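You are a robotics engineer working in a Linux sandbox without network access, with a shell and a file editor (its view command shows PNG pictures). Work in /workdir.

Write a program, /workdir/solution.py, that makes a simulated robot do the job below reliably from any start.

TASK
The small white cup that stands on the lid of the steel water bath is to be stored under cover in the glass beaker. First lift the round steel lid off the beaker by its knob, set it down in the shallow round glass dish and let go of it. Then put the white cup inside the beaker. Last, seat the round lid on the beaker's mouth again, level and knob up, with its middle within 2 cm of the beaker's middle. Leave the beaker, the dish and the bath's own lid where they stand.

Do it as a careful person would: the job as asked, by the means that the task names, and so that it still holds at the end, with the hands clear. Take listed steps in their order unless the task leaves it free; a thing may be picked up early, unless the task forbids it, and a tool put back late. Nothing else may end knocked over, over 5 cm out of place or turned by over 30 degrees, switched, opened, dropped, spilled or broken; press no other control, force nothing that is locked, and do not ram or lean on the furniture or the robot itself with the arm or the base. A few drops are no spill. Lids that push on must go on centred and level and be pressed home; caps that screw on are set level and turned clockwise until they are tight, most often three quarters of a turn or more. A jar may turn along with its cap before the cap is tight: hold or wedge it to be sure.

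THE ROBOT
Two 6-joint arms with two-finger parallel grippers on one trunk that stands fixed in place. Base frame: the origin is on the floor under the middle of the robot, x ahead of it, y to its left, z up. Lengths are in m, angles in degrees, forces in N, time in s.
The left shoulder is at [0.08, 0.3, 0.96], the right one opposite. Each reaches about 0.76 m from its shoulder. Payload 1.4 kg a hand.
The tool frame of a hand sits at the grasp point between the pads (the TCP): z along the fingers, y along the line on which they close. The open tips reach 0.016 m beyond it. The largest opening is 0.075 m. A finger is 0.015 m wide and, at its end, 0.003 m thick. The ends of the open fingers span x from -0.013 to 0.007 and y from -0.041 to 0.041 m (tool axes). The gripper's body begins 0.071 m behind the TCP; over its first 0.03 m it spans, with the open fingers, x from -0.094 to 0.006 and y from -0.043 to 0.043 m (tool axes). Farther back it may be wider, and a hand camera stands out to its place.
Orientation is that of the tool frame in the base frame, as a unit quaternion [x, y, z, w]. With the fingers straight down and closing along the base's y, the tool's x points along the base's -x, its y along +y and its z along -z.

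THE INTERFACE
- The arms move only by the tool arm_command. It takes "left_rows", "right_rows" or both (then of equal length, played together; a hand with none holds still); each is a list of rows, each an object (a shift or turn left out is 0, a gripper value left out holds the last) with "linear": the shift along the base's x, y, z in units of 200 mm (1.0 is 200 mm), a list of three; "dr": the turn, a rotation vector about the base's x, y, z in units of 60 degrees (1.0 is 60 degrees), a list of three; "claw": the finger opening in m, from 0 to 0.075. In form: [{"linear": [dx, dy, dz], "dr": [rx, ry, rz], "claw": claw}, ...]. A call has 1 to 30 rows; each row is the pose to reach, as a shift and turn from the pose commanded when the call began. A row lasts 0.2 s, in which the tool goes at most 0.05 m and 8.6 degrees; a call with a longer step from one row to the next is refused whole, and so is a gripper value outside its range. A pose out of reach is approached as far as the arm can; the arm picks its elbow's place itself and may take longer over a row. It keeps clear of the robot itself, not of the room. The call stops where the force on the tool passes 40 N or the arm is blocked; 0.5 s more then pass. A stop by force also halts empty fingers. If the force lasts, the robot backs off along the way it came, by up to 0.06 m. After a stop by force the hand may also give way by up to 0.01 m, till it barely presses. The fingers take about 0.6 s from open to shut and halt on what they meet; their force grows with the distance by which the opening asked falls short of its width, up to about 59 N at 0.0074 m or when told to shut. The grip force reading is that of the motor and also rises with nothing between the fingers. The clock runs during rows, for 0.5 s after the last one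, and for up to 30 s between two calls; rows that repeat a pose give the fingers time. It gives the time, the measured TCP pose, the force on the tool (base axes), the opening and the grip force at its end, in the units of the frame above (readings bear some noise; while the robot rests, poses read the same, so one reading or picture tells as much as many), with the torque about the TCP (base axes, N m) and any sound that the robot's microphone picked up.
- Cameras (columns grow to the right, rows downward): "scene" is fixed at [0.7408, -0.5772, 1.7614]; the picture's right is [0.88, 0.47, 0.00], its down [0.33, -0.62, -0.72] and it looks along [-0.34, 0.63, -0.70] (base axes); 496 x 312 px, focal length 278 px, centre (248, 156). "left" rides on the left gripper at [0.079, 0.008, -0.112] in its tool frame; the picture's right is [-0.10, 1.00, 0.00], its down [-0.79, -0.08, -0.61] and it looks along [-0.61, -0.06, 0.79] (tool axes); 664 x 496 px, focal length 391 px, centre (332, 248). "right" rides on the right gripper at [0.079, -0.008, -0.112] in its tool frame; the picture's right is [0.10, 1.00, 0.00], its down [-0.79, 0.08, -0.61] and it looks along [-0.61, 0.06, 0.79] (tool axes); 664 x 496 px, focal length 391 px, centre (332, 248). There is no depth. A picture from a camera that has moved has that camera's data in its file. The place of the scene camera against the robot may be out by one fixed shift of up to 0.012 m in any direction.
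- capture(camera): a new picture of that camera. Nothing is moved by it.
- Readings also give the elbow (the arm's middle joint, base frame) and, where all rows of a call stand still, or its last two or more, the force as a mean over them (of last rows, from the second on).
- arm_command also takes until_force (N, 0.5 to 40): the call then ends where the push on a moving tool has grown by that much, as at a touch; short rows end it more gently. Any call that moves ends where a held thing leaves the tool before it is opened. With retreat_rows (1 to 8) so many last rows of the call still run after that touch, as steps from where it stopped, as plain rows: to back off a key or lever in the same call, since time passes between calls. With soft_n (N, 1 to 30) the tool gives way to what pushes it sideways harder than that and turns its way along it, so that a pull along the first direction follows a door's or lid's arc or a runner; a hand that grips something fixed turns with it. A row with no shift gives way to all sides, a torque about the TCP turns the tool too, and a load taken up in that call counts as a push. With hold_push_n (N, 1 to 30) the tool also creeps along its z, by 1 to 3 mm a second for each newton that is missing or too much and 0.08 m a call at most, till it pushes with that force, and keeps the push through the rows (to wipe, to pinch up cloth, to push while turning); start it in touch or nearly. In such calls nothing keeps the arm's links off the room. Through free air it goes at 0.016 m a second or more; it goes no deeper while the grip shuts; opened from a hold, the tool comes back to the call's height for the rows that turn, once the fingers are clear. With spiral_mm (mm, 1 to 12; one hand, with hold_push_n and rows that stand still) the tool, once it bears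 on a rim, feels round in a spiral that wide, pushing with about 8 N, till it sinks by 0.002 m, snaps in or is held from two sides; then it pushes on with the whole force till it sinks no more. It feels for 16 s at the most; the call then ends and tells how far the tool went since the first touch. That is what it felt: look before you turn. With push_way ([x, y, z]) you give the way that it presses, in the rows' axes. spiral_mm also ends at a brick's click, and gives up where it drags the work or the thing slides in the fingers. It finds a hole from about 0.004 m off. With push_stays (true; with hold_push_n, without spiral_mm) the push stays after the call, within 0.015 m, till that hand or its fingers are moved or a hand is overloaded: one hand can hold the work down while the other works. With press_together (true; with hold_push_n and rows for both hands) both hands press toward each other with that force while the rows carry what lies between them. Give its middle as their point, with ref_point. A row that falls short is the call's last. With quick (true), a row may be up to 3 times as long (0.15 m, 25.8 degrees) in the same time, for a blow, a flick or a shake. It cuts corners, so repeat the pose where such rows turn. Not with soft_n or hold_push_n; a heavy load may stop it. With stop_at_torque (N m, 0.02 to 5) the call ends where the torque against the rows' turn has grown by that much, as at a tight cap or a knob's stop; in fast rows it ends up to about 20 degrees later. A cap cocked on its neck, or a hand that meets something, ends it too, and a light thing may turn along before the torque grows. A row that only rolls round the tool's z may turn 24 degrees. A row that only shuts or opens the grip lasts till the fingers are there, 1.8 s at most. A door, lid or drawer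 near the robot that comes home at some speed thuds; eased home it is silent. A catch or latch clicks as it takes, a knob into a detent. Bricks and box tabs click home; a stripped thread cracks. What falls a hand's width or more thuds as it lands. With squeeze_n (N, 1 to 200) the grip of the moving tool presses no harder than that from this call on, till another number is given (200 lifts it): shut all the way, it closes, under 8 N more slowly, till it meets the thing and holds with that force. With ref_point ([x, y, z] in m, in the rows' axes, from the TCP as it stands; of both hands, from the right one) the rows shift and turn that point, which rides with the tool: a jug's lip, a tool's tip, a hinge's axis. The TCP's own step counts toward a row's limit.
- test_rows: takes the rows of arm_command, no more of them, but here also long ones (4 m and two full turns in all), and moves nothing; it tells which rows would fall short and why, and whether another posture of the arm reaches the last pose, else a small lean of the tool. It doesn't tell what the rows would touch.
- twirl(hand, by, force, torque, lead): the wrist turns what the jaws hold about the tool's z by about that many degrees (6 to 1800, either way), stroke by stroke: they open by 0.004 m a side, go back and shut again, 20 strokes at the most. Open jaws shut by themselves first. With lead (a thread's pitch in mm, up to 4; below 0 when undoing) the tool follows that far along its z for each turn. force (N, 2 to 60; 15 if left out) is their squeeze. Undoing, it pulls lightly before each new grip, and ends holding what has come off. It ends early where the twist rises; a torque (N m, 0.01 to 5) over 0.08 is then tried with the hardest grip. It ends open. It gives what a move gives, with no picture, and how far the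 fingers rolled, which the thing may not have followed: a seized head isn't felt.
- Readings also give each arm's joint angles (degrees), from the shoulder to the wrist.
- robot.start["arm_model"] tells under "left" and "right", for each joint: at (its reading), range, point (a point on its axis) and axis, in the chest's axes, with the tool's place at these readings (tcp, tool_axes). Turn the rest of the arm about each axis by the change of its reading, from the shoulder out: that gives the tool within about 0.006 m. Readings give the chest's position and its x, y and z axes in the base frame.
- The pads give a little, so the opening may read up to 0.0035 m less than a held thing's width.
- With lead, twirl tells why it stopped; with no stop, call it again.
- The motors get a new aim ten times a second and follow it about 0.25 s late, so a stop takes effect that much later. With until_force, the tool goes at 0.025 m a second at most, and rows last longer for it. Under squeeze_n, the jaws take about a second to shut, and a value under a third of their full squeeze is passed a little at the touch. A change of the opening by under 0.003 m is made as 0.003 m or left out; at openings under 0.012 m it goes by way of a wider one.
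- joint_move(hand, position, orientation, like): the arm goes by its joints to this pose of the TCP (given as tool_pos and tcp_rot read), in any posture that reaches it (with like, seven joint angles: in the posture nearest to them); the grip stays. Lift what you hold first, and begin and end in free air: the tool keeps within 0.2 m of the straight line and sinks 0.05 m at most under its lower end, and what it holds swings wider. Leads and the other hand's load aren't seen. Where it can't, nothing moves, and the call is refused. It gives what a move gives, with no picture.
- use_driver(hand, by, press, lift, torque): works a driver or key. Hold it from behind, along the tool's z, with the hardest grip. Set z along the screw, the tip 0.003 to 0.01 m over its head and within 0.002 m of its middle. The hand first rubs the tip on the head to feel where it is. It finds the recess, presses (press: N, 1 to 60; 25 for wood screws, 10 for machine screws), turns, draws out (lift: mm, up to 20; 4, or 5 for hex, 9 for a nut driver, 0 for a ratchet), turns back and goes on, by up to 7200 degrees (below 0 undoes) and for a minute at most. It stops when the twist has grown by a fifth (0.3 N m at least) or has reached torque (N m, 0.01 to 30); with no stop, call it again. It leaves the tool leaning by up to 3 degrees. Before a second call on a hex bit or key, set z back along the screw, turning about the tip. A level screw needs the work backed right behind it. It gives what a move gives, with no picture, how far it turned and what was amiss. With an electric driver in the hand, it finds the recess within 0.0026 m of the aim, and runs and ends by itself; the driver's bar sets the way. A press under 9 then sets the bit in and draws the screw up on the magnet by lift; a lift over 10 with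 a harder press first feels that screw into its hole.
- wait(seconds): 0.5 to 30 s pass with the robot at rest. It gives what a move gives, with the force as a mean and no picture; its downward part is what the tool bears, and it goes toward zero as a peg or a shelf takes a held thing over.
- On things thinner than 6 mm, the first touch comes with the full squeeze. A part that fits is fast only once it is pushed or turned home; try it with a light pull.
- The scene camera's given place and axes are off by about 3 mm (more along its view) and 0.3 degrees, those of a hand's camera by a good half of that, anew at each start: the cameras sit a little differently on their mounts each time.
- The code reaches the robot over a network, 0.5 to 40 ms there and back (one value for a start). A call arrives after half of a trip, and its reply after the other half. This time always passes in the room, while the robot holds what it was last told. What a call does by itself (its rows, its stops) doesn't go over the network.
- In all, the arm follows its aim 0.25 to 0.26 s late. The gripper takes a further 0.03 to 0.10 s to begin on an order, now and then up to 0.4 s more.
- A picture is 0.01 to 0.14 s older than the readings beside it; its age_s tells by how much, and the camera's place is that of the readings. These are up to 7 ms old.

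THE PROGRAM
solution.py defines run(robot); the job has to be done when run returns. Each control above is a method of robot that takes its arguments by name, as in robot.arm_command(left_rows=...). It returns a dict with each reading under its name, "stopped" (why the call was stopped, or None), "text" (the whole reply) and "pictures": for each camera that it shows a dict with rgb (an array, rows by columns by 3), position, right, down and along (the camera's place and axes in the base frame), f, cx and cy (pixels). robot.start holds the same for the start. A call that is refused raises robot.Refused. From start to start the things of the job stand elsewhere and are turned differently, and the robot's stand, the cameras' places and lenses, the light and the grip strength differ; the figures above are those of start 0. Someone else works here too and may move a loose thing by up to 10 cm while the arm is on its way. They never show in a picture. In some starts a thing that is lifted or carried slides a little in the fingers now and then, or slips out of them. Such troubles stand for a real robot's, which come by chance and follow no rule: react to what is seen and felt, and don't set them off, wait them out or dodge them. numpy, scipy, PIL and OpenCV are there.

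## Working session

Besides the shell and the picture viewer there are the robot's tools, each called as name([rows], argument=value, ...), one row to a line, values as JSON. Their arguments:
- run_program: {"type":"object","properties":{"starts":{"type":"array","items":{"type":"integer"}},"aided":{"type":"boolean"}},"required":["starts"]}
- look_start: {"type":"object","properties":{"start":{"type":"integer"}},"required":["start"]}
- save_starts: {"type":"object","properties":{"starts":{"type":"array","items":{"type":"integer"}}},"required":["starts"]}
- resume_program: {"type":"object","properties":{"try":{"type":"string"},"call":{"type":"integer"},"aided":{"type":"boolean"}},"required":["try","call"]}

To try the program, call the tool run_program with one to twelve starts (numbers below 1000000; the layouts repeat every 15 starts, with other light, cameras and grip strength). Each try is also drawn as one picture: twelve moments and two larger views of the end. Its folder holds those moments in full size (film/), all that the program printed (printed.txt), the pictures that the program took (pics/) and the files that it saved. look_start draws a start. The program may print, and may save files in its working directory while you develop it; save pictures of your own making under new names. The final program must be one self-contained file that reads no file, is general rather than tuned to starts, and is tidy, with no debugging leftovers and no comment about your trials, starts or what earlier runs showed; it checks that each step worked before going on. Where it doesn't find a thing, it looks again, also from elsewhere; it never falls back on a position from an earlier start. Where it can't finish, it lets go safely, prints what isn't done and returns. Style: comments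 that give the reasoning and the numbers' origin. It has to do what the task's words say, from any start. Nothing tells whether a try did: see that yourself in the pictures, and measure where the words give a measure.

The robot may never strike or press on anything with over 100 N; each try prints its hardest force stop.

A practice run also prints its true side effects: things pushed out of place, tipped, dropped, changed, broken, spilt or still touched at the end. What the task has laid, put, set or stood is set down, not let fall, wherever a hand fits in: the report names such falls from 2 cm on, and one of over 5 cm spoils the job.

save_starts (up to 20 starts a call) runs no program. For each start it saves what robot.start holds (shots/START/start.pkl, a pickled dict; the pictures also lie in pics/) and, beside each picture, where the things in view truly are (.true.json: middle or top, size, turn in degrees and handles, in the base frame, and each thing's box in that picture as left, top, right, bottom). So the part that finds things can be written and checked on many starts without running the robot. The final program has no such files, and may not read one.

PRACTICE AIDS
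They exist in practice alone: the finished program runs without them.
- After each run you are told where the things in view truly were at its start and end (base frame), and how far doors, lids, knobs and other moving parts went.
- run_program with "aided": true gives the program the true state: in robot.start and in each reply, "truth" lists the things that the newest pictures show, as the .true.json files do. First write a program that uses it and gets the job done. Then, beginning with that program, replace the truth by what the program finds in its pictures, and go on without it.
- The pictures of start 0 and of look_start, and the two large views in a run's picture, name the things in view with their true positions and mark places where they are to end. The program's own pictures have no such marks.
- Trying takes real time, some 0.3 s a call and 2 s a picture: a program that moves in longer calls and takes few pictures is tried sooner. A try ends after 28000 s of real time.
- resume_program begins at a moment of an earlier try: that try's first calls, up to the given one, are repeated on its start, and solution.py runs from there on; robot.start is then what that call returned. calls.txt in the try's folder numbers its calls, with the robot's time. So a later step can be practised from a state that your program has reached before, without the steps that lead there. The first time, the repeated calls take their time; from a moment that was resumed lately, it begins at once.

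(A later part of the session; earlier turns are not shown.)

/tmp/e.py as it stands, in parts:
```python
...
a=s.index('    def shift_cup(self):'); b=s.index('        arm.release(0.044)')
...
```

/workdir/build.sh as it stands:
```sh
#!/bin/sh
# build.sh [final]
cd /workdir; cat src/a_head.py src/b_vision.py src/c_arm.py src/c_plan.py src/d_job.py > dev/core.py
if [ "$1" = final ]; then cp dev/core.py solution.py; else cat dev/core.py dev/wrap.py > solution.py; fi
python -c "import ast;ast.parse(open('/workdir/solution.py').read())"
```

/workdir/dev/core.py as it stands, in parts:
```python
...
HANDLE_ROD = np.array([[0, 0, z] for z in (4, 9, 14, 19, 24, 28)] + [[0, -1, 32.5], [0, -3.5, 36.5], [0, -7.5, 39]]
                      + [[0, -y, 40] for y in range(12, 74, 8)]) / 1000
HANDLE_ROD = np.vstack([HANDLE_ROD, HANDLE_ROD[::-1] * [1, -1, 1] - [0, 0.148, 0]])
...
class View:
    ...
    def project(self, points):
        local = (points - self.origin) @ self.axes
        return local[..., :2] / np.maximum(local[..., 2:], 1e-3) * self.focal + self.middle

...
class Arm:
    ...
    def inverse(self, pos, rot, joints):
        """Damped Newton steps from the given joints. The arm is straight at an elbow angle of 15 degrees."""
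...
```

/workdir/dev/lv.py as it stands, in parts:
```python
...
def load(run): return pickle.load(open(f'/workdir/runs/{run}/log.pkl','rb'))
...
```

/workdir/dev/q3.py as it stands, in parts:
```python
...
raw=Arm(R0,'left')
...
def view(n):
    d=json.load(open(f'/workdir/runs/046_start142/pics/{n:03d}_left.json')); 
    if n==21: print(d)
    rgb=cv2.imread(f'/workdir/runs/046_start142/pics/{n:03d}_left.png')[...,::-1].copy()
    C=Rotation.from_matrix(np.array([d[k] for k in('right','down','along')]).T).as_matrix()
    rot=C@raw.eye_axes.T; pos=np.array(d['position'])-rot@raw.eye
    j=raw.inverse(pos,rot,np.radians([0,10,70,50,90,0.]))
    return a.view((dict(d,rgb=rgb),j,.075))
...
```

```bash
cd /workdir && cat runs/046_start142/pics/055_left.json; echo; cat runs/046_start142/pics/060_left.json; echo; cat >> dev/q3.py <<'E'
ims=[]
for n in (55,60):
    v=view(n); im=cv2.imread(f'/workdir/runs/046_start142/pics/{n:03d}_left.png'); im=cv2.resize(im,None,fx=3,fy=3,interpolation=cv2.INTER_CUBIC)
    uv=(v.project(true+[.0015,.005,-.004]+HANDLE_ROD)+.5)*3
    for p in uv: cv2.circle(im,tuple(int(x) for x in p),2,(0,0,255),-1)
    c=uv.mean(0).astype(int); ims.append(im[max(c[1]-220,0):max(c[1]-220,0)+440,max(c[0]-330,0):max(c[0]-330,0)+660][::-1,::-1]); print(n,'cam',mm(v.origin-true),'tool',mm(v.pos-true),np.degrees(np.arccos(-v.rot[2,2])))
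cv2.imwrite('/workdir/dev/a.png',np.hstack(ims))
E
python dev/q3.py | tail -2; sed -n 40,52p runs/046_start142/calls.txt
```

```text
{"position": [0.424, 0.3591, 1.2444], "right": [0.5009, 0.8307, 0.2427], "down": [-0.367, -0.0501, 0.9289], "along": [0.7837, -0.5545, 0.2798], "f": 391.1, "cx": 332.0, "cy": 248.0, "age_s": 0.021}
{"position": [0.4187, 0.3472, 1.2368], "right": [0.4613, 0.8572, 0.229], "down": [-0.3389, -0.0683, 0.9383], "along": [0.82, -0.5105, 0.2589], "f": 391.1, "cx": 332.0, "cy": 248.0, "age_s": 0.032}
55 cam [-161.8,158.3,43.3] tool [-51.4,82.0,68.5] 65.34462575526008
60 cam [-167.4,147.1,36.1] tool [-52.4,76.7,57.7] 63.7542262704081
40 63.3 s arm_command
41 63.3 s capture
42 65.2 s arm_command
43 66.5 s arm_command
44 66.5 s capture
45 70.1 s arm_command
46 70.1 s capture
47 72.3 s arm_command
48 72.3 s capture
49 75.0 s arm_command
50 75.0 s capture
51 77.5 s arm_command
52 79.1 s arm_command
```

View /workdir/dev/a.png

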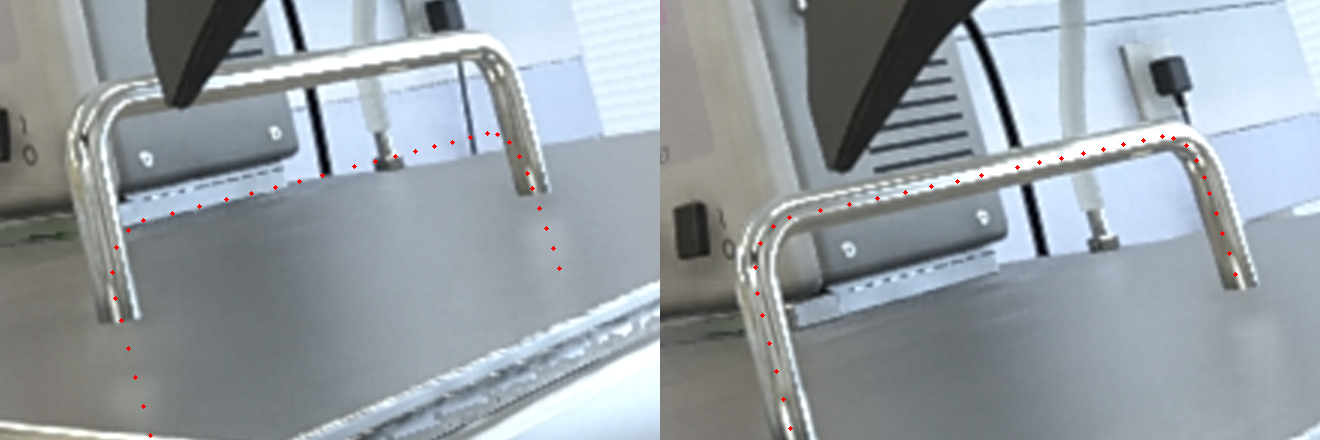

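```bash
cd /workdir && cat >> dev/q3.py <<'E'
for n in (53,55,58,60):
    d=json.load(open(f'/workdir/runs/046_start142/pics/{n:03d}_left.json'))
    C=Rotation.from_matrix(np.array([d[k] for k in('right','down','along')]).T).as_matrix()
    rot=C@raw.eye_axes.T; pos=np.array(d['position'])-rot@raw.eye
    print(n,np.degrees(raw.inverse(pos,rot,np.radians([0,10,70,50,90,0.]))).round(1))
print(np.degrees(raw.limits).round().tolist())
for e in L:
    if e[0]=='move' and e[1]=='left' and 'look_over' in e[8]: print(e[8],np.degrees(e[6]).round(1),mm(e[2]-true),mm(e[4]-e[2]))
E
python dev/q3.py | tail -7
```

```text
53 [ 21.5  13.4  40.8  60.9 108.8  12.1]
55 [ -6.4  25.0  24.2  64.4  60.0 -21.8]
58 [ 20.6  13.4  41.5  59.7 107.4  11.9]
60 [ -4.3  20.1  34.7  59.3  64.8 -19.5]
[[-148.0, 173.0], [-88.0, 118.0], [2.0, 175.0], [-88.0, 88.0], [2.0, 178.0], [-118.0, 118.0]]
go<look_over_bath<find_cup_on_bath [ 21.9  14.3  38.6  61.7 109.3  12.5] [-102.0,-16.0,67.3] [1.0,-0.5,-0.3]
go<look_over_bath<aim_at_cup [ -4.5  20.5  34.0  59.8  64.9 -19.5] [-53.5,75.7,60.6] [1.2,3.4,-3.2]
```

```bash
cd /workdir && ./build.sh final && cmp solution.py runs/046_start146/solution.py && echo identical && grep -n -i -E "trial|start [0-9]|debug|todo|earlier run|layout" solution.py | grep -v "trials"
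```

```text
identical
```

run_program(starts=[147,148,149,150,151,152,153,154,155,156])

```text
start 147: the program ran to its end; ended at 166 s after 123 calls; force stops 0; side effects: none; picture: runs/048_start147/film.png
truly, at the start (base frame, m): plug middle [0.525, -0.3, 1.008], turned 124.0 degrees; petri dish middle [0.429, -0.439, 0.907], turned 119.0 degrees; small white cup middle [0.569, 0.285, 1.198], turned -90.0 degrees; lab beaker middle [0.526, -0.301, 0.947], turned 124.0 degrees; air pump middle [0.433, 0.454, 0.949], turned -15.0 degrees; steel bath lid middle [0.565, 0.11, 1.207], turned -90.0 degrees; rotameter valve middle [0.56, 0.353, 1.288], turned to 0.0 degrees (shut 0.0, open 270.0)
truly, at the end (base frame, m): plug middle [0.526, -0.3, 1.008], turned 118.0 degrees; petri dish middle [0.429, -0.44, 0.907], turned 119.0 degrees; small white cup middle [0.537, -0.303, 0.915], turned -80.0 degrees; lab beaker middle [0.526, -0.302, 0.947], turned 124.0 degrees; air pump middle [0.433, 0.454, 0.949], turned -15.0 degrees; rotameter valve middle [0.56, 0.353, 1.288], turned to 0.0 degrees (shut 0.0, open 270.0); steel bath lid middle [0.565, 0.11, 1.207], turned -90.0 degrees; centre boss thumb screw middle [0.652, 0.438, 1.226], turned to -0.0 degrees (shut 0.0, open 180.0); lower boss wing screw middle [0.673, 0.435, 1.151], turned to 0.0 degrees (shut 0.0, open 180.0)
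truly, parts that move: rotameter valve turns from 0 (shut) to 270 (open) degrees: 0 at the start, 0 to 0 on the way, 0 at the end; centre boss thumb screw turns from 0 (shut) to 180 (open) degrees: -0 at the start, -0 to -0 on the way, -0 at the end; air pump knob turns from 0 (shut) to 270 (open) degrees: 0 at the start, 0 to 0 on the way, 0 at the end; upper boss thumb screw turns from 0 (shut) to 180 (open) degrees: -0 at the start, -0 to -0 on the way, -0 at the end; upper boss wing screw turns from 0 (shut) to 180 (open) degrees: 0 at the start, 0 to 0 on the way, 0 at the end; lower boss wing screw turns from 0 (shut) to 180 (open) degrees: 0 at the start, 0 to 0 on the way, 0 at the end; centre boss wing screw turns from 0 (shut) to 180 (open) degrees: 0 at the start, 0 to 0 on the way, 0 at the end; warming bath switch turns from -10 (shut) to 10 (open) degrees: 10 at the start, 10 to 10 on the way, 10 at the end
Done: the cup is under cover.

start 148: the program ran to its end; ended at 164 s after 121 calls; force stops 0; side effects: none; picture: runs/048_start148/film.png
truly, at the start (base frame, m): plug middle [0.461, -0.084, 1.008], turned 43.0 degrees; petri dish middle [0.493, -0.346, 0.907], turned 80.0 degrees; small white cup middle [0.569, 0.435, 1.198], turned -90.0 degrees; lab beaker middle [0.46, -0.085, 0.947], turned 43.0 degrees; steel bath lid middle [0.565, 0.26, 1.207], turned -90.0 degrees; air pump knob middle [0.418, 0.603, 1.004], turned to 0.0 degrees (shut 0.0, open 270.0); air pump middle [0.433, 0.604, 0.949], turned -15.0 degrees; rotameter valve middle [0.56, 0.503, 1.288], turned to 0.0 degrees (shut 0.0, open 270.0)
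truly, at the end (base frame, m): plug middle [0.46, -0.081, 1.008], turned 46.0 degrees; petri dish middle [0.493, -0.346, 0.907], turned 80.0 degrees; small white cup middle [0.468, -0.091, 0.915], turned -78.0 degrees; lab beaker middle [0.461, -0.084, 0.947], turned 42.0 degrees; steel bath lid middle [0.565, 0.26, 1.207], turned -90.0 degrees; air pump knob middle [0.418, 0.603, 1.004], turned to 0.0 degrees (shut 0.0, open 270.0); rotameter valve middle [0.56, 0.503, 1.288], turned to 0.0 degrees (shut 0.0, open 270.0); air pump middle [0.433, 0.604, 0.949], turned -15.0 degrees
truly, parts that move: air pump knob turns from 0 (shut) to 270 (open) degrees: 0 at the start, 0 to 0 on the way, 0 at the end; rotameter valve turns from 0 (shut) to 270 (open) degrees: 0 at the start, 0 to 0 on the way, 0 at the end; warming bath switch turns from -10 (shut) to 10 (open) degrees: 10 at the start, 10 to 10 on the way, 10 at the end; warming bath temperature knob turns from 0 (shut) to 270 (open) degrees: 98 at the start, 98 to 98 on the way, 98 at the end; centre boss thumb screw turns from 0 (shut) to 180 (open) degrees: -0 at the start, -0 to -0 on the way, -0 at the end; upper boss thumb screw turns from 0 (shut) to 180 (open) degrees: -0 at the start, -0 to -0 on the way, -0 at the end; lower boss wing screw turns from 0 (shut) to 180 (open) degrees: 0 at the start, 0 to 0 on the way, 0 at the end; lower boss thumb screw turns from 0 (shut) to 180 (open) degrees: -0 at the start, -0 to -0 on the way, -0 at the end
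Done: the cup is under cover.

start 149: the program ran to its end; ended at 166 s after 125 calls; force stops 0; side effects: none; picture: runs/048_start149/film.png
truly, at the start (base frame, m): plug middle [0.387, -0.158, 1.008], turned 116.0 degrees; petri dish middle [0.472, -0.335, 0.907], turned 102.0 degrees; small white cup middle [0.569, 0.385, 1.198], turned -90.0 degrees; lab beaker middle [0.388, -0.16, 0.947], turned 116.0 degrees; steel bath lid middle [0.565, 0.21, 1.207], turned -90.0 degrees; air pump middle [0.433, 0.554, 0.949], turned -15.0 degrees; rotameter valve middle [0.56, 0.453, 1.288], turned to 0.0 degrees (shut 0.0, open 270.0)
truly, at the end (base frame, m): plug middle [0.388, -0.158, 1.008], turned 117.0 degrees; petri dish middle [0.472, -0.334, 0.907], turned 102.0 degrees; small white cup middle [0.397, -0.156, 0.915], turned -50.0 degrees; lab beaker middle [0.39, -0.159, 0.947], turned 117.0 degrees; steel bath lid middle [0.565, 0.21, 1.207], turned -90.0 degrees; rotameter valve middle [0.56, 0.453, 1.288], turned to 0.0 degrees (shut 0.0, open 270.0); air pump middle [0.433, 0.554, 0.949], turned -15.0 degrees
truly, parts that move: rotameter valve turns from 0 (shut) to 270 (open) degrees: 0 at the start, 0 to 0 on the way, 0 at the end; air pump knob turns from 0 (shut) to 270 (open) degrees: 0 at the start, 0 to 0 on the way, 0 at the end; warming bath switch turns from -10 (shut) to 10 (open) degrees: 10 at the start, 10 to 10 on the way, 10 at the end; upper boss thumb screw turns from 0 (shut) to 180 (open) degrees: -0 at the start, -0 to -0 on the way, -0 at the end; warming bath temperature knob turns from 0 (shut) to 270 (open) degrees: 98 at the start, 98 to 98 on the way, 98 at the end; centre boss thumb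 screw turns from 0 (shut) to 180 (open) degrees: -0 at the start, -0 to -0 on the way, -0 at the end; lower boss thumb screw turns from 0 (shut) to 180 (open) degrees: -0 at the start, -0 to -0 on the way, -0 at the end; lower boss wing screw turns from 0 (shut) to 180 (open) degrees: 0 at the start, 0 to 0 on the way, 0 at the end
Done: the cup is under cover.

start 150: the program ran to its end; ended at 215 s after 160 calls; force stops 0; side effects: none; picture: runs/048_start150/film.png
truly, at the start (base frame, m): plug middle [0.593, -0.172, 1.008], turned -115.0 degrees; petri dish middle [0.447, -0.264, 0.907], turned 127.0 degrees; small white cup middle [0.619, 0.335, 1.198], turned -90.0 degrees; lab beaker middle [0.594, -0.17, 0.947], turned -115.0 degrees; air pump middle [0.483, 0.504, 0.949], turned -15.0 degrees; air pump knob middle [0.468, 0.503, 1.004], turned to 0.0 degrees (shut 0.0, open 270.0); outer rig lead middle [0.384, 0.697, 0.781]
truly, at the end (base frame, m): plug middle [0.591, -0.175, 1.008], turned -116.0 degrees; petri dish middle [0.447, -0.264, 0.907], turned 127.0 degrees; small white cup middle [0.606, -0.177, 0.915], turned -82.0 degrees; lab beaker middle [0.594, -0.17, 0.947], turned -115.0 degrees; air pump knob middle [0.468, 0.503, 1.004], turned to 0.0 degrees (shut 0.0, open 270.0); air pump middle [0.483, 0.504, 0.949], turned -15.0 degrees; steel bath lid middle [0.615, 0.16, 1.207], turned -90.0 degrees; rotameter valve middle [0.61, 0.403, 1.288], turned to 0.0 degrees (shut 0.0, open 270.0)
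truly, parts that move: air pump knob turns from 0 (shut) to 270 (open) degrees: 0 at the start, 0 to 0 on the way, 0 at the end; rotameter valve turns from 0 (shut) to 270 (open) degrees: 0 at the start, 0 to 0 on the way, 0 at the end; centre boss thumb screw turns from 0 (shut) to 180 (open) degrees: -0 at the start, -0 to -0 on the way, -0 at the end; upper boss thumb screw turns from 0 (shut) to 180 (open) degrees: -0 at the start, -0 to -0 on the way, -0 at the end; lower boss thumb screw turns from 0 (shut) to 180 (open) degrees: -0 at the start, -0 to -0 on the way, -0 at the end; lower boss wing screw turns from 0 (shut) to 180 (open) degrees: 0 at the start, 0 to 0 on the way, 0 at the end; upper boss wing screw turns from 0 (shut) to 180 (open) degrees: 0 at the start, 0 to 0 on the way, 0 at the end; centre boss wing screw turns from 0 (shut) to 180 (open) degrees: 0 at the start, 0 to 0 on the way, 0 at the end
Trouble: the cup has been moved.
Done: the cup is under cover.

start 151: the program ran to its end; ended at 161 s after 121 calls; force stops 0; side effects: none; picture: runs/048_start151/film.png
truly, at the start (base frame, m): plug middle [0.464, -0.189, 1.008], turned -140.0 degrees; petri dish middle [0.474, -0.405, 0.907], turned 120.0 degrees; small white cup middle [0.619, 0.335, 1.198], turned -90.0 degrees; lab beaker middle [0.465, -0.188, 0.947], turned -139.0 degrees; air pump middle [0.483, 0.504, 0.949], turned -15.0 degrees; outer rig lead middle [0.384, 0.697, 0.781]; inner rig lead middle [0.387, 0.722, 0.779]
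truly, at the end (base frame, m): plug middle [0.466, -0.189, 1.008], turned -137.0 degrees; petri dish middle [0.474, -0.405, 0.907], turned 120.0 degrees; small white cup middle [0.476, -0.194, 0.915], turned -79.0 degrees; lab beaker middle [0.467, -0.189, 0.947], turned -141.0 degrees; air pump knob middle [0.468, 0.503, 1.004], turned to 0.0 degrees (shut 0.0, open 270.0); air pump middle [0.483, 0.504, 0.949], turned -15.0 degrees; steel bath lid middle [0.615, 0.16, 1.207], turned -90.0 degrees; rotameter valve middle [0.61, 0.403, 1.288], turned to 0.0 degrees (shut 0.0, open 270.0)
truly, parts that move: rotameter valve turns from 0 (shut) to 270 (open) degrees: 0 at the start, 0 to 0 on the way, 0 at the end; air pump knob turns from 0 (shut) to 270 (open) degrees: 0 at the start, 0 to 0 on the way, 0 at the end; centre boss thumb screw turns from 0 (shut) to 180 (open) degrees: -0 at the start, -0 to -0 on the way, -0 at the end; upper boss thumb screw turns from 0 (shut) to 180 (open) degrees: -0 at the start, -0 to -0 on the way, -0 at the end; lower boss thumb screw turns from 0 (shut) to 180 (open) degrees: -0 at the start, -0 to -0 on the way, -0 at the end; lower boss wing screw turns from 0 (shut) to 180 (open) degrees: 0 at the start, 0 to 0 on the way, 0 at the end; upper boss wing screw turns from 0 (shut) to 180 (open) degrees: 0 at the start, 0 to 0 on the way, 0 at the end; centre boss wing screw turns from 0 (shut) to 180 (open) degrees: 0 at the start, 0 to 0 on the way, 0 at the end
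Done: the cup is under cover.

start 152: the program ran to its end; ended at 165 s after 121 calls; force stops 0; side effects: none; picture: runs/048_start152/film.png
truly, at the start (base frame, m): plug middle [0.514, -0.16, 1.008], turned -122.0 degrees; petri dish middle [0.534, -0.368, 0.907], turned 72.0 degrees; small white cup middle [0.619, 0.335, 1.198], turned -90.0 degrees; lab beaker middle [0.515, -0.158, 0.947], turned -122.0 degrees; air pump middle [0.483, 0.504, 0.949], turned -15.0 degrees; air pump knob middle [0.468, 0.503, 1.004], turned to 0.0 degrees (shut 0.0, open 270.0); outer rig lead middle [0.384, 0.697, 0.781]
truly, at the end (base frame, m): plug middle [0.516, -0.161, 1.008], turned -126.0 degrees; petri dish middle [0.533, -0.37, 0.907], turned 72.0 degrees; small white cup middle [0.521, -0.171, 0.915], turned -78.0 degrees; lab beaker middle [0.518, -0.16, 0.947], turned -125.0 degrees; air pump knob middle [0.468, 0.503, 1.004], turned to 0.0 degrees (shut 0.0, open 270.0); air pump middle [0.483, 0.504, 0.949], turned -15.0 degrees; steel bath lid middle [0.615, 0.16, 1.207], turned -90.0 degrees; rotameter valve middle [0.61, 0.403, 1.288], turned to 0.0 degrees (shut 0.0, open 270.0)
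truly, parts that move: air pump knob turns from 0 (shut) to 270 (open) degrees: 0 at the start, 0 to 0 on the way, 0 at the end; rotameter valve turns from 0 (shut) to 270 (open) degrees: 0 at the start, 0 to 0 on the way, 0 at the end; upper boss thumb screw turns from 0 (shut) to 180 (open) degrees: -0 at the start, -0 to -0 on the way, -0 at the end; centre boss thumb screw turns from 0 (shut) to 180 (open) degrees: -0 at the start, -0 to -0 on the way, -0 at the end; upper boss wing screw turns from 0 (shut) to 180 (open) degrees: 0 at the start, 0 to 0 on the way, 0 at the end; lower boss thumb screw turns from 0 (shut) to 180 (open) degrees: -0 at the start, -0 to -0 on the way, -0 at the end; lower boss wing screw turns from 0 (shut) to 180 (open) degrees: 0 at the start, 0 to 0 on the way, 0 at the end; centre boss wing screw turns from 0 (shut) to 180 (open) degrees: 0 at the start, 0 to 0 on the way, 0 at the end
Done: the cup is under cover.

start 153: the program ran to its end; ended at 183 s after 138 calls; force stops 0; side effects: none; picture: runs/048_start153/film.png
truly, at the start (base frame, m): plug middle [0.554, -0.229, 1.008], turned 95.0 degrees; petri dish middle [0.56, -0.372, 0.907], turned 5.0 degrees; small white cup middle [0.619, 0.335, 1.198], turned -90.0 degrees; lab beaker middle [0.554, -0.231, 0.947], turned 95.0 degrees; air pump middle [0.483, 0.504, 0.949], turned -15.0 degrees; air pump knob middle [0.468, 0.503, 1.004], turned to 0.0 degrees (shut 0.0, open 270.0)
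truly, at the end (base frame, m): plug middle [0.554, -0.229, 1.008], turned 96.0 degrees; petri dish middle [0.56, -0.371, 0.907], turned 5.0 degrees; small white cup middle [0.558, -0.233, 0.915], turned -144.0 degrees; lab beaker middle [0.554, -0.231, 0.947], turned 95.0 degrees; air pump knob middle [0.468, 0.503, 1.004], turned to 0.0 degrees (shut 0.0, open 270.0); air pump middle [0.483, 0.504, 0.949], turned -15.0 degrees; steel bath lid middle [0.615, 0.16, 1.207], turned -90.0 degrees; rotameter valve middle [0.61, 0.403, 1.288], turned to 0.0 degrees (shut 0.0, open 270.0)
truly, parts that move: air pump knob turns from 0 (shut) to 270 (open) degrees: 0 at the start, 0 to 0 on the way, 0 at the end; rotameter valve turns from 0 (shut) to 270 (open) degrees: 0 at the start, 0 to 0 on the way, 0 at the end; centre boss thumb screw turns from 0 (shut) to 180 (open) degrees: -0 at the start, -0 to -0 on the way, -0 at the end; upper boss thumb screw turns from 0 (shut) to 180 (open) degrees: -0 at the start, -0 to -0 on the way, -0 at the end; lower boss thumb screw turns from 0 (shut) to 180 (open) degrees: -0 at the start, -0 to -0 on the way, -0 at the end; upper boss wing screw turns from 0 (shut) to 180 (open) degrees: 0 at the start, 0 to 0 on the way, 0 at the end; lower boss wing screw turns from 0 (shut) to 180 (open) degrees: 0 at the start, 0 to 0 on the way, 0 at the end; centre boss wing screw turns from 0 (shut) to 180 (open) degrees: 0 at the start, 0 to 0 on the way, 0 at the end
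Done: the cup is under cover.

start 154: the program ran to its end; ended at 178 s after 136 calls; force stops 0; side effects: none; picture: runs/048_start154/film.png
truly, at the start (base frame, m): plug middle [0.516, -0.089, 1.008], turned 9.0 degrees; petri dish middle [0.373, -0.208, 0.907], turned -36.0 degrees; small white cup middle [0.569, 0.385, 1.198], turned -90.0 degrees; lab beaker middle [0.514, -0.089, 0.947], turned 9.0 degrees; steel bath lid middle [0.565, 0.21, 1.207], turned -90.0 degrees; air pump middle [0.433, 0.554, 0.949], turned -15.0 degrees; rotameter valve middle [0.56, 0.453, 1.288], turned to 0.0 degrees (shut 0.0, open 270.0)
truly, at the end (base frame, m): plug middle [0.515, -0.09, 1.008], turned 9.0 degrees; petri dish middle [0.374, -0.207, 0.907], turned -36.0 degrees; small white cup middle [0.526, -0.095, 0.915], turned -85.0 degrees; lab beaker middle [0.514, -0.089, 0.947], turned 9.0 degrees; steel bath lid middle [0.565, 0.21, 1.207], turned -90.0 degrees; rotameter valve middle [0.56, 0.453, 1.288], turned to 0.0 degrees (shut 0.0, open 270.0)
truly, parts that move: rotameter valve turns from 0 (shut) to 270 (open) degrees: 0 at the start, 0 to 0 on the way, 0 at the end; air pump knob turns from 0 (shut) to 270 (open) degrees: 0 at the start, 0 to 0 on the way, 0 at the end; warming bath switch turns from -10 (shut) to 10 (open) degrees: 10 at the start, 10 to 10 on the way, 10 at the end; warming bath temperature knob turns from 0 (shut) to 270 (open) degrees: 98 at the start, 98 to 98 on the way, 98 at the end; centre boss thumb screw turns from 0 (shut) to 180 (open) degrees: -0 at the start, -0 to -0 on the way, -0 at the end; lower boss wing screw turns from 0 (shut) to 180 (open) degrees: 0 at the start, 0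 to 0 on the way, 0 at the end; lower boss thumb screw turns from 0 (shut) to 180 (open) degrees: -0 at the start, -0 to -0 on the way, -0 at the end; centre boss wing screw turns from 0 (shut) to 180 (open) degrees: 0 at the start, 0 to 0 on the way, 0 at the end
Done: the cup is under cover.

start 155: the program ran to its end; ended at 175 s after 134 calls; force stops 0; side effects: none; picture: runs/048_start155/film.png
truly, at the start (base frame, m): plug middle [0.527, -0.103, 1.008], turned 127.0 degrees; petri dish middle [0.392, -0.236, 0.907], turned 23.0 degrees; small white cup middle [0.569, 0.435, 1.198], turned -90.0 degrees; lab beaker middle [0.528, -0.104, 0.947], turned 127.0 degrees; steel bath lid middle [0.565, 0.26, 1.207], turned -90.0 degrees; air pump middle [0.433, 0.604, 0.949], turned -15.0 degrees; rotameter valve middle [0.56, 0.503, 1.288], turned to 0.0 degrees (shut 0.0, open 270.0)
truly, at the end (base frame, m): plug middle [0.525, -0.104, 1.008], turned 126.0 degrees; petri dish middle [0.393, -0.237, 0.907], turned 23.0 degrees; small white cup middle [0.54, -0.102, 0.915], turned -81.0 degrees; lab beaker middle [0.528, -0.104, 0.947], turned 127.0 degrees; steel bath lid middle [0.565, 0.26, 1.207], turned -90.0 degrees; rotameter valve middle [0.56, 0.503, 1.288], turned to 0.0 degrees (shut 0.0, open 270.0); air pump middle [0.433, 0.604, 0.949], turned -15.0 degrees
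truly, parts that move: rotameter valve turns from 0 (shut) to 270 (open) degrees: 0 at the start, 0 to 0 on the way, 0 at the end; warming bath switch turns from -10 (shut) to 10 (open) degrees: 10 at the start, 10 to 10 on the way, 10 at the end; warming bath temperature knob turns from 0 (shut) to 270 (open) degrees: 98 at the start, 98 to 98 on the way, 98 at the end; centre boss thumb screw turns from 0 (shut) to 180 (open) degrees: -0 at the start, -0 to -0 on the way, -0 at the end; upper boss thumb screw turns from 0 (shut) to 180 (open) degrees: -0 at the start, -0 to -0 on the way, -0 at the end; lower boss wing screw turns from 0 (shut) to 180 (open) degrees: 0 at the start, 0 to 0 on the way, 0 at the end; lower boss thumb screw turns from 0 (shut) to 180 (open) degrees: -0 at the start, -0 to -0 on the way, -0 at the end; centre boss wing screw turns from 0 (shut) to 180 (open) degrees: 0 at the start, 0 to 0 on the way, 0 at the end
Done: the cup is under cover.

start 156: the program ran to its end; ended at 167 s after 121 calls; force stops 0; side effects: none; picture: runs/048_start156/film.png
truly, at the start (base frame, m): plug middle [0.454, -0.244, 1.008], turned 62.0 degrees; petri dish middle [0.596, -0.353, 0.907], turned -56.0 degrees; small white cup middle [0.619, 0.335, 1.198], turned -90.0 degrees; lab beaker middle [0.453, -0.246, 0.947], turned 63.0 degrees; air pump middle [0.483, 0.504, 0.949], turned -15.0 degrees; air pump knob middle [0.468, 0.503, 1.004], turned to 0.0 degrees (shut 0.0, open 270.0)
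truly, at the end (base frame, m): plug middle [0.452, -0.246, 1.008], turned 63.0 degrees; petri dish middle [0.596, -0.354, 0.907], turned -56.0 degrees; small white cup middle [0.459, -0.256, 0.915], turned -82.0 degrees; lab beaker middle [0.454, -0.246, 0.947], turned 62.0 degrees; air pump knob middle [0.468, 0.503, 1.004], turned to 0.0 degrees (shut 0.0, open 270.0); air pump middle [0.483, 0.504, 0.949], turned -15.0 degrees; steel bath lid middle [0.615, 0.16, 1.207], turned -90.0 degrees; rotameter valve middle [0.61, 0.403, 1.288], turned to 0.0 degrees (shut 0.0, open 270.0)
truly, parts that move: air pump knob turns from 0 (shut) to 270 (open) degrees: 0 at the start, 0 to 0 on the way, 0 at the end; rotameter valve turns from 0 (shut) to 270 (open) degrees: 0 at the start, 0 to 0 on the way, 0 at the end; upper boss thumb screw turns from 0 (shut) to 180 (open) degrees: -0 at the start, -0 to -0 on the way, -0 at the end; centre boss thumb screw turns from 0 (shut) to 180 (open) degrees: -0 at the start, -0 to -0 on the way, -0 at the end; upper boss wing screw turns from 0 (shut) to 180 (open) degrees: 0 at the start, 0 to 0 on the way, 0 at the end; lower boss thumb screw turns from 0 (shut) to 180 (open) degrees: -0 at the start, -0 to -0 on the way, -0 at the end; centre boss wing screw turns from 0 (shut) to 180 (open) degrees: 0 at the start, 0 to 0 on the way, 0 at the end; lower boss wing screw turns from 0 (shut) to 180 (open) degrees: 0 at the start, 0 to 0 on the way, 0 at the end
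Done: the cup is under cover.
```

```bash
cd /workdir && grep -H Trouble runs/04[568]_start*/printed.txt | sed 's#runs/##;s#/printed.txt##'; python - <<'E'
import cv2,numpy as np,glob
ims=[]
for f in sorted(glob.glob('runs/04[568]_start*/film.png')):
    im=cv2.imread(f)[600:800,692:1228]
    # centre on the green goal mark of the lid that lies lowest in the view
    g=(im[...,1]>200)&(im[...,0]<60)&(im[...,2]<60); ys,xs=np.nonzero(g)
    x=int(xs[ys>ys.max()-8].min())+6 if len(xs) else 268
    pad=cv2.copyMakeBorder(im,0,0,80,80,cv2.BORDER_CONSTANT); c=cv2.resize(pad[:160,x+80-56:x+80+56][::-1,::-1],None,fx=1.3,fy=1.3,interpolation=cv2.INTER_CUBIC)
    cv2.putText(c,f.split('start')[1][:3],(2,14),0,.5,(0,0,255),2); ims.append(c)
while len(ims)%9: ims.append(ims[0]*0)
cv2.imwrite('dev/a.png',np.vstack([np.hstack(ims[i:i+9]) for i in range(0,len(ims),9)]))
E
cmp solution.py runs/048_start156/solution.py && echo same
```

```text
045_start124:Trouble: the cup has been moved.
045_start124:Trouble: the cup has been moved.
045_start127:Trouble: the cup is not where it was.
045_start129:Trouble: the lid has slipped out of the fingers.
045_start132:Trouble: the lid has slipped out of the fingers.
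045_start133:Trouble: the cup has been moved.
045_start134:Trouble: the cup has been moved.
045_start134:Trouble: the cup has been moved.
046_start137:Trouble: the cup has been moved.
046_start142:Trouble: the handle of the bath's lid is not made out.
046_start144:Trouble: the lid has slipped out of the fingers.
048_start150:Trouble: the cup has been moved.
same
```

View /workdir/dev/a.png

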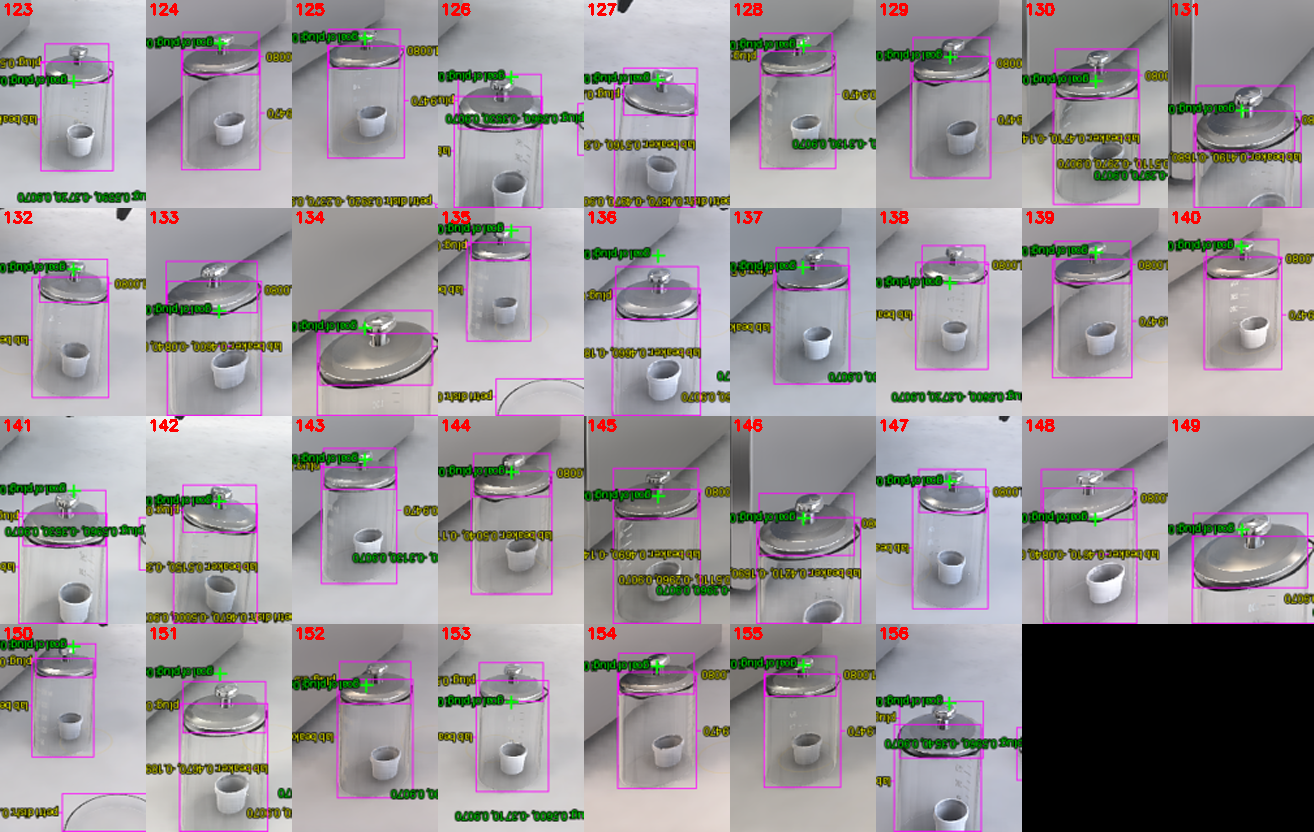

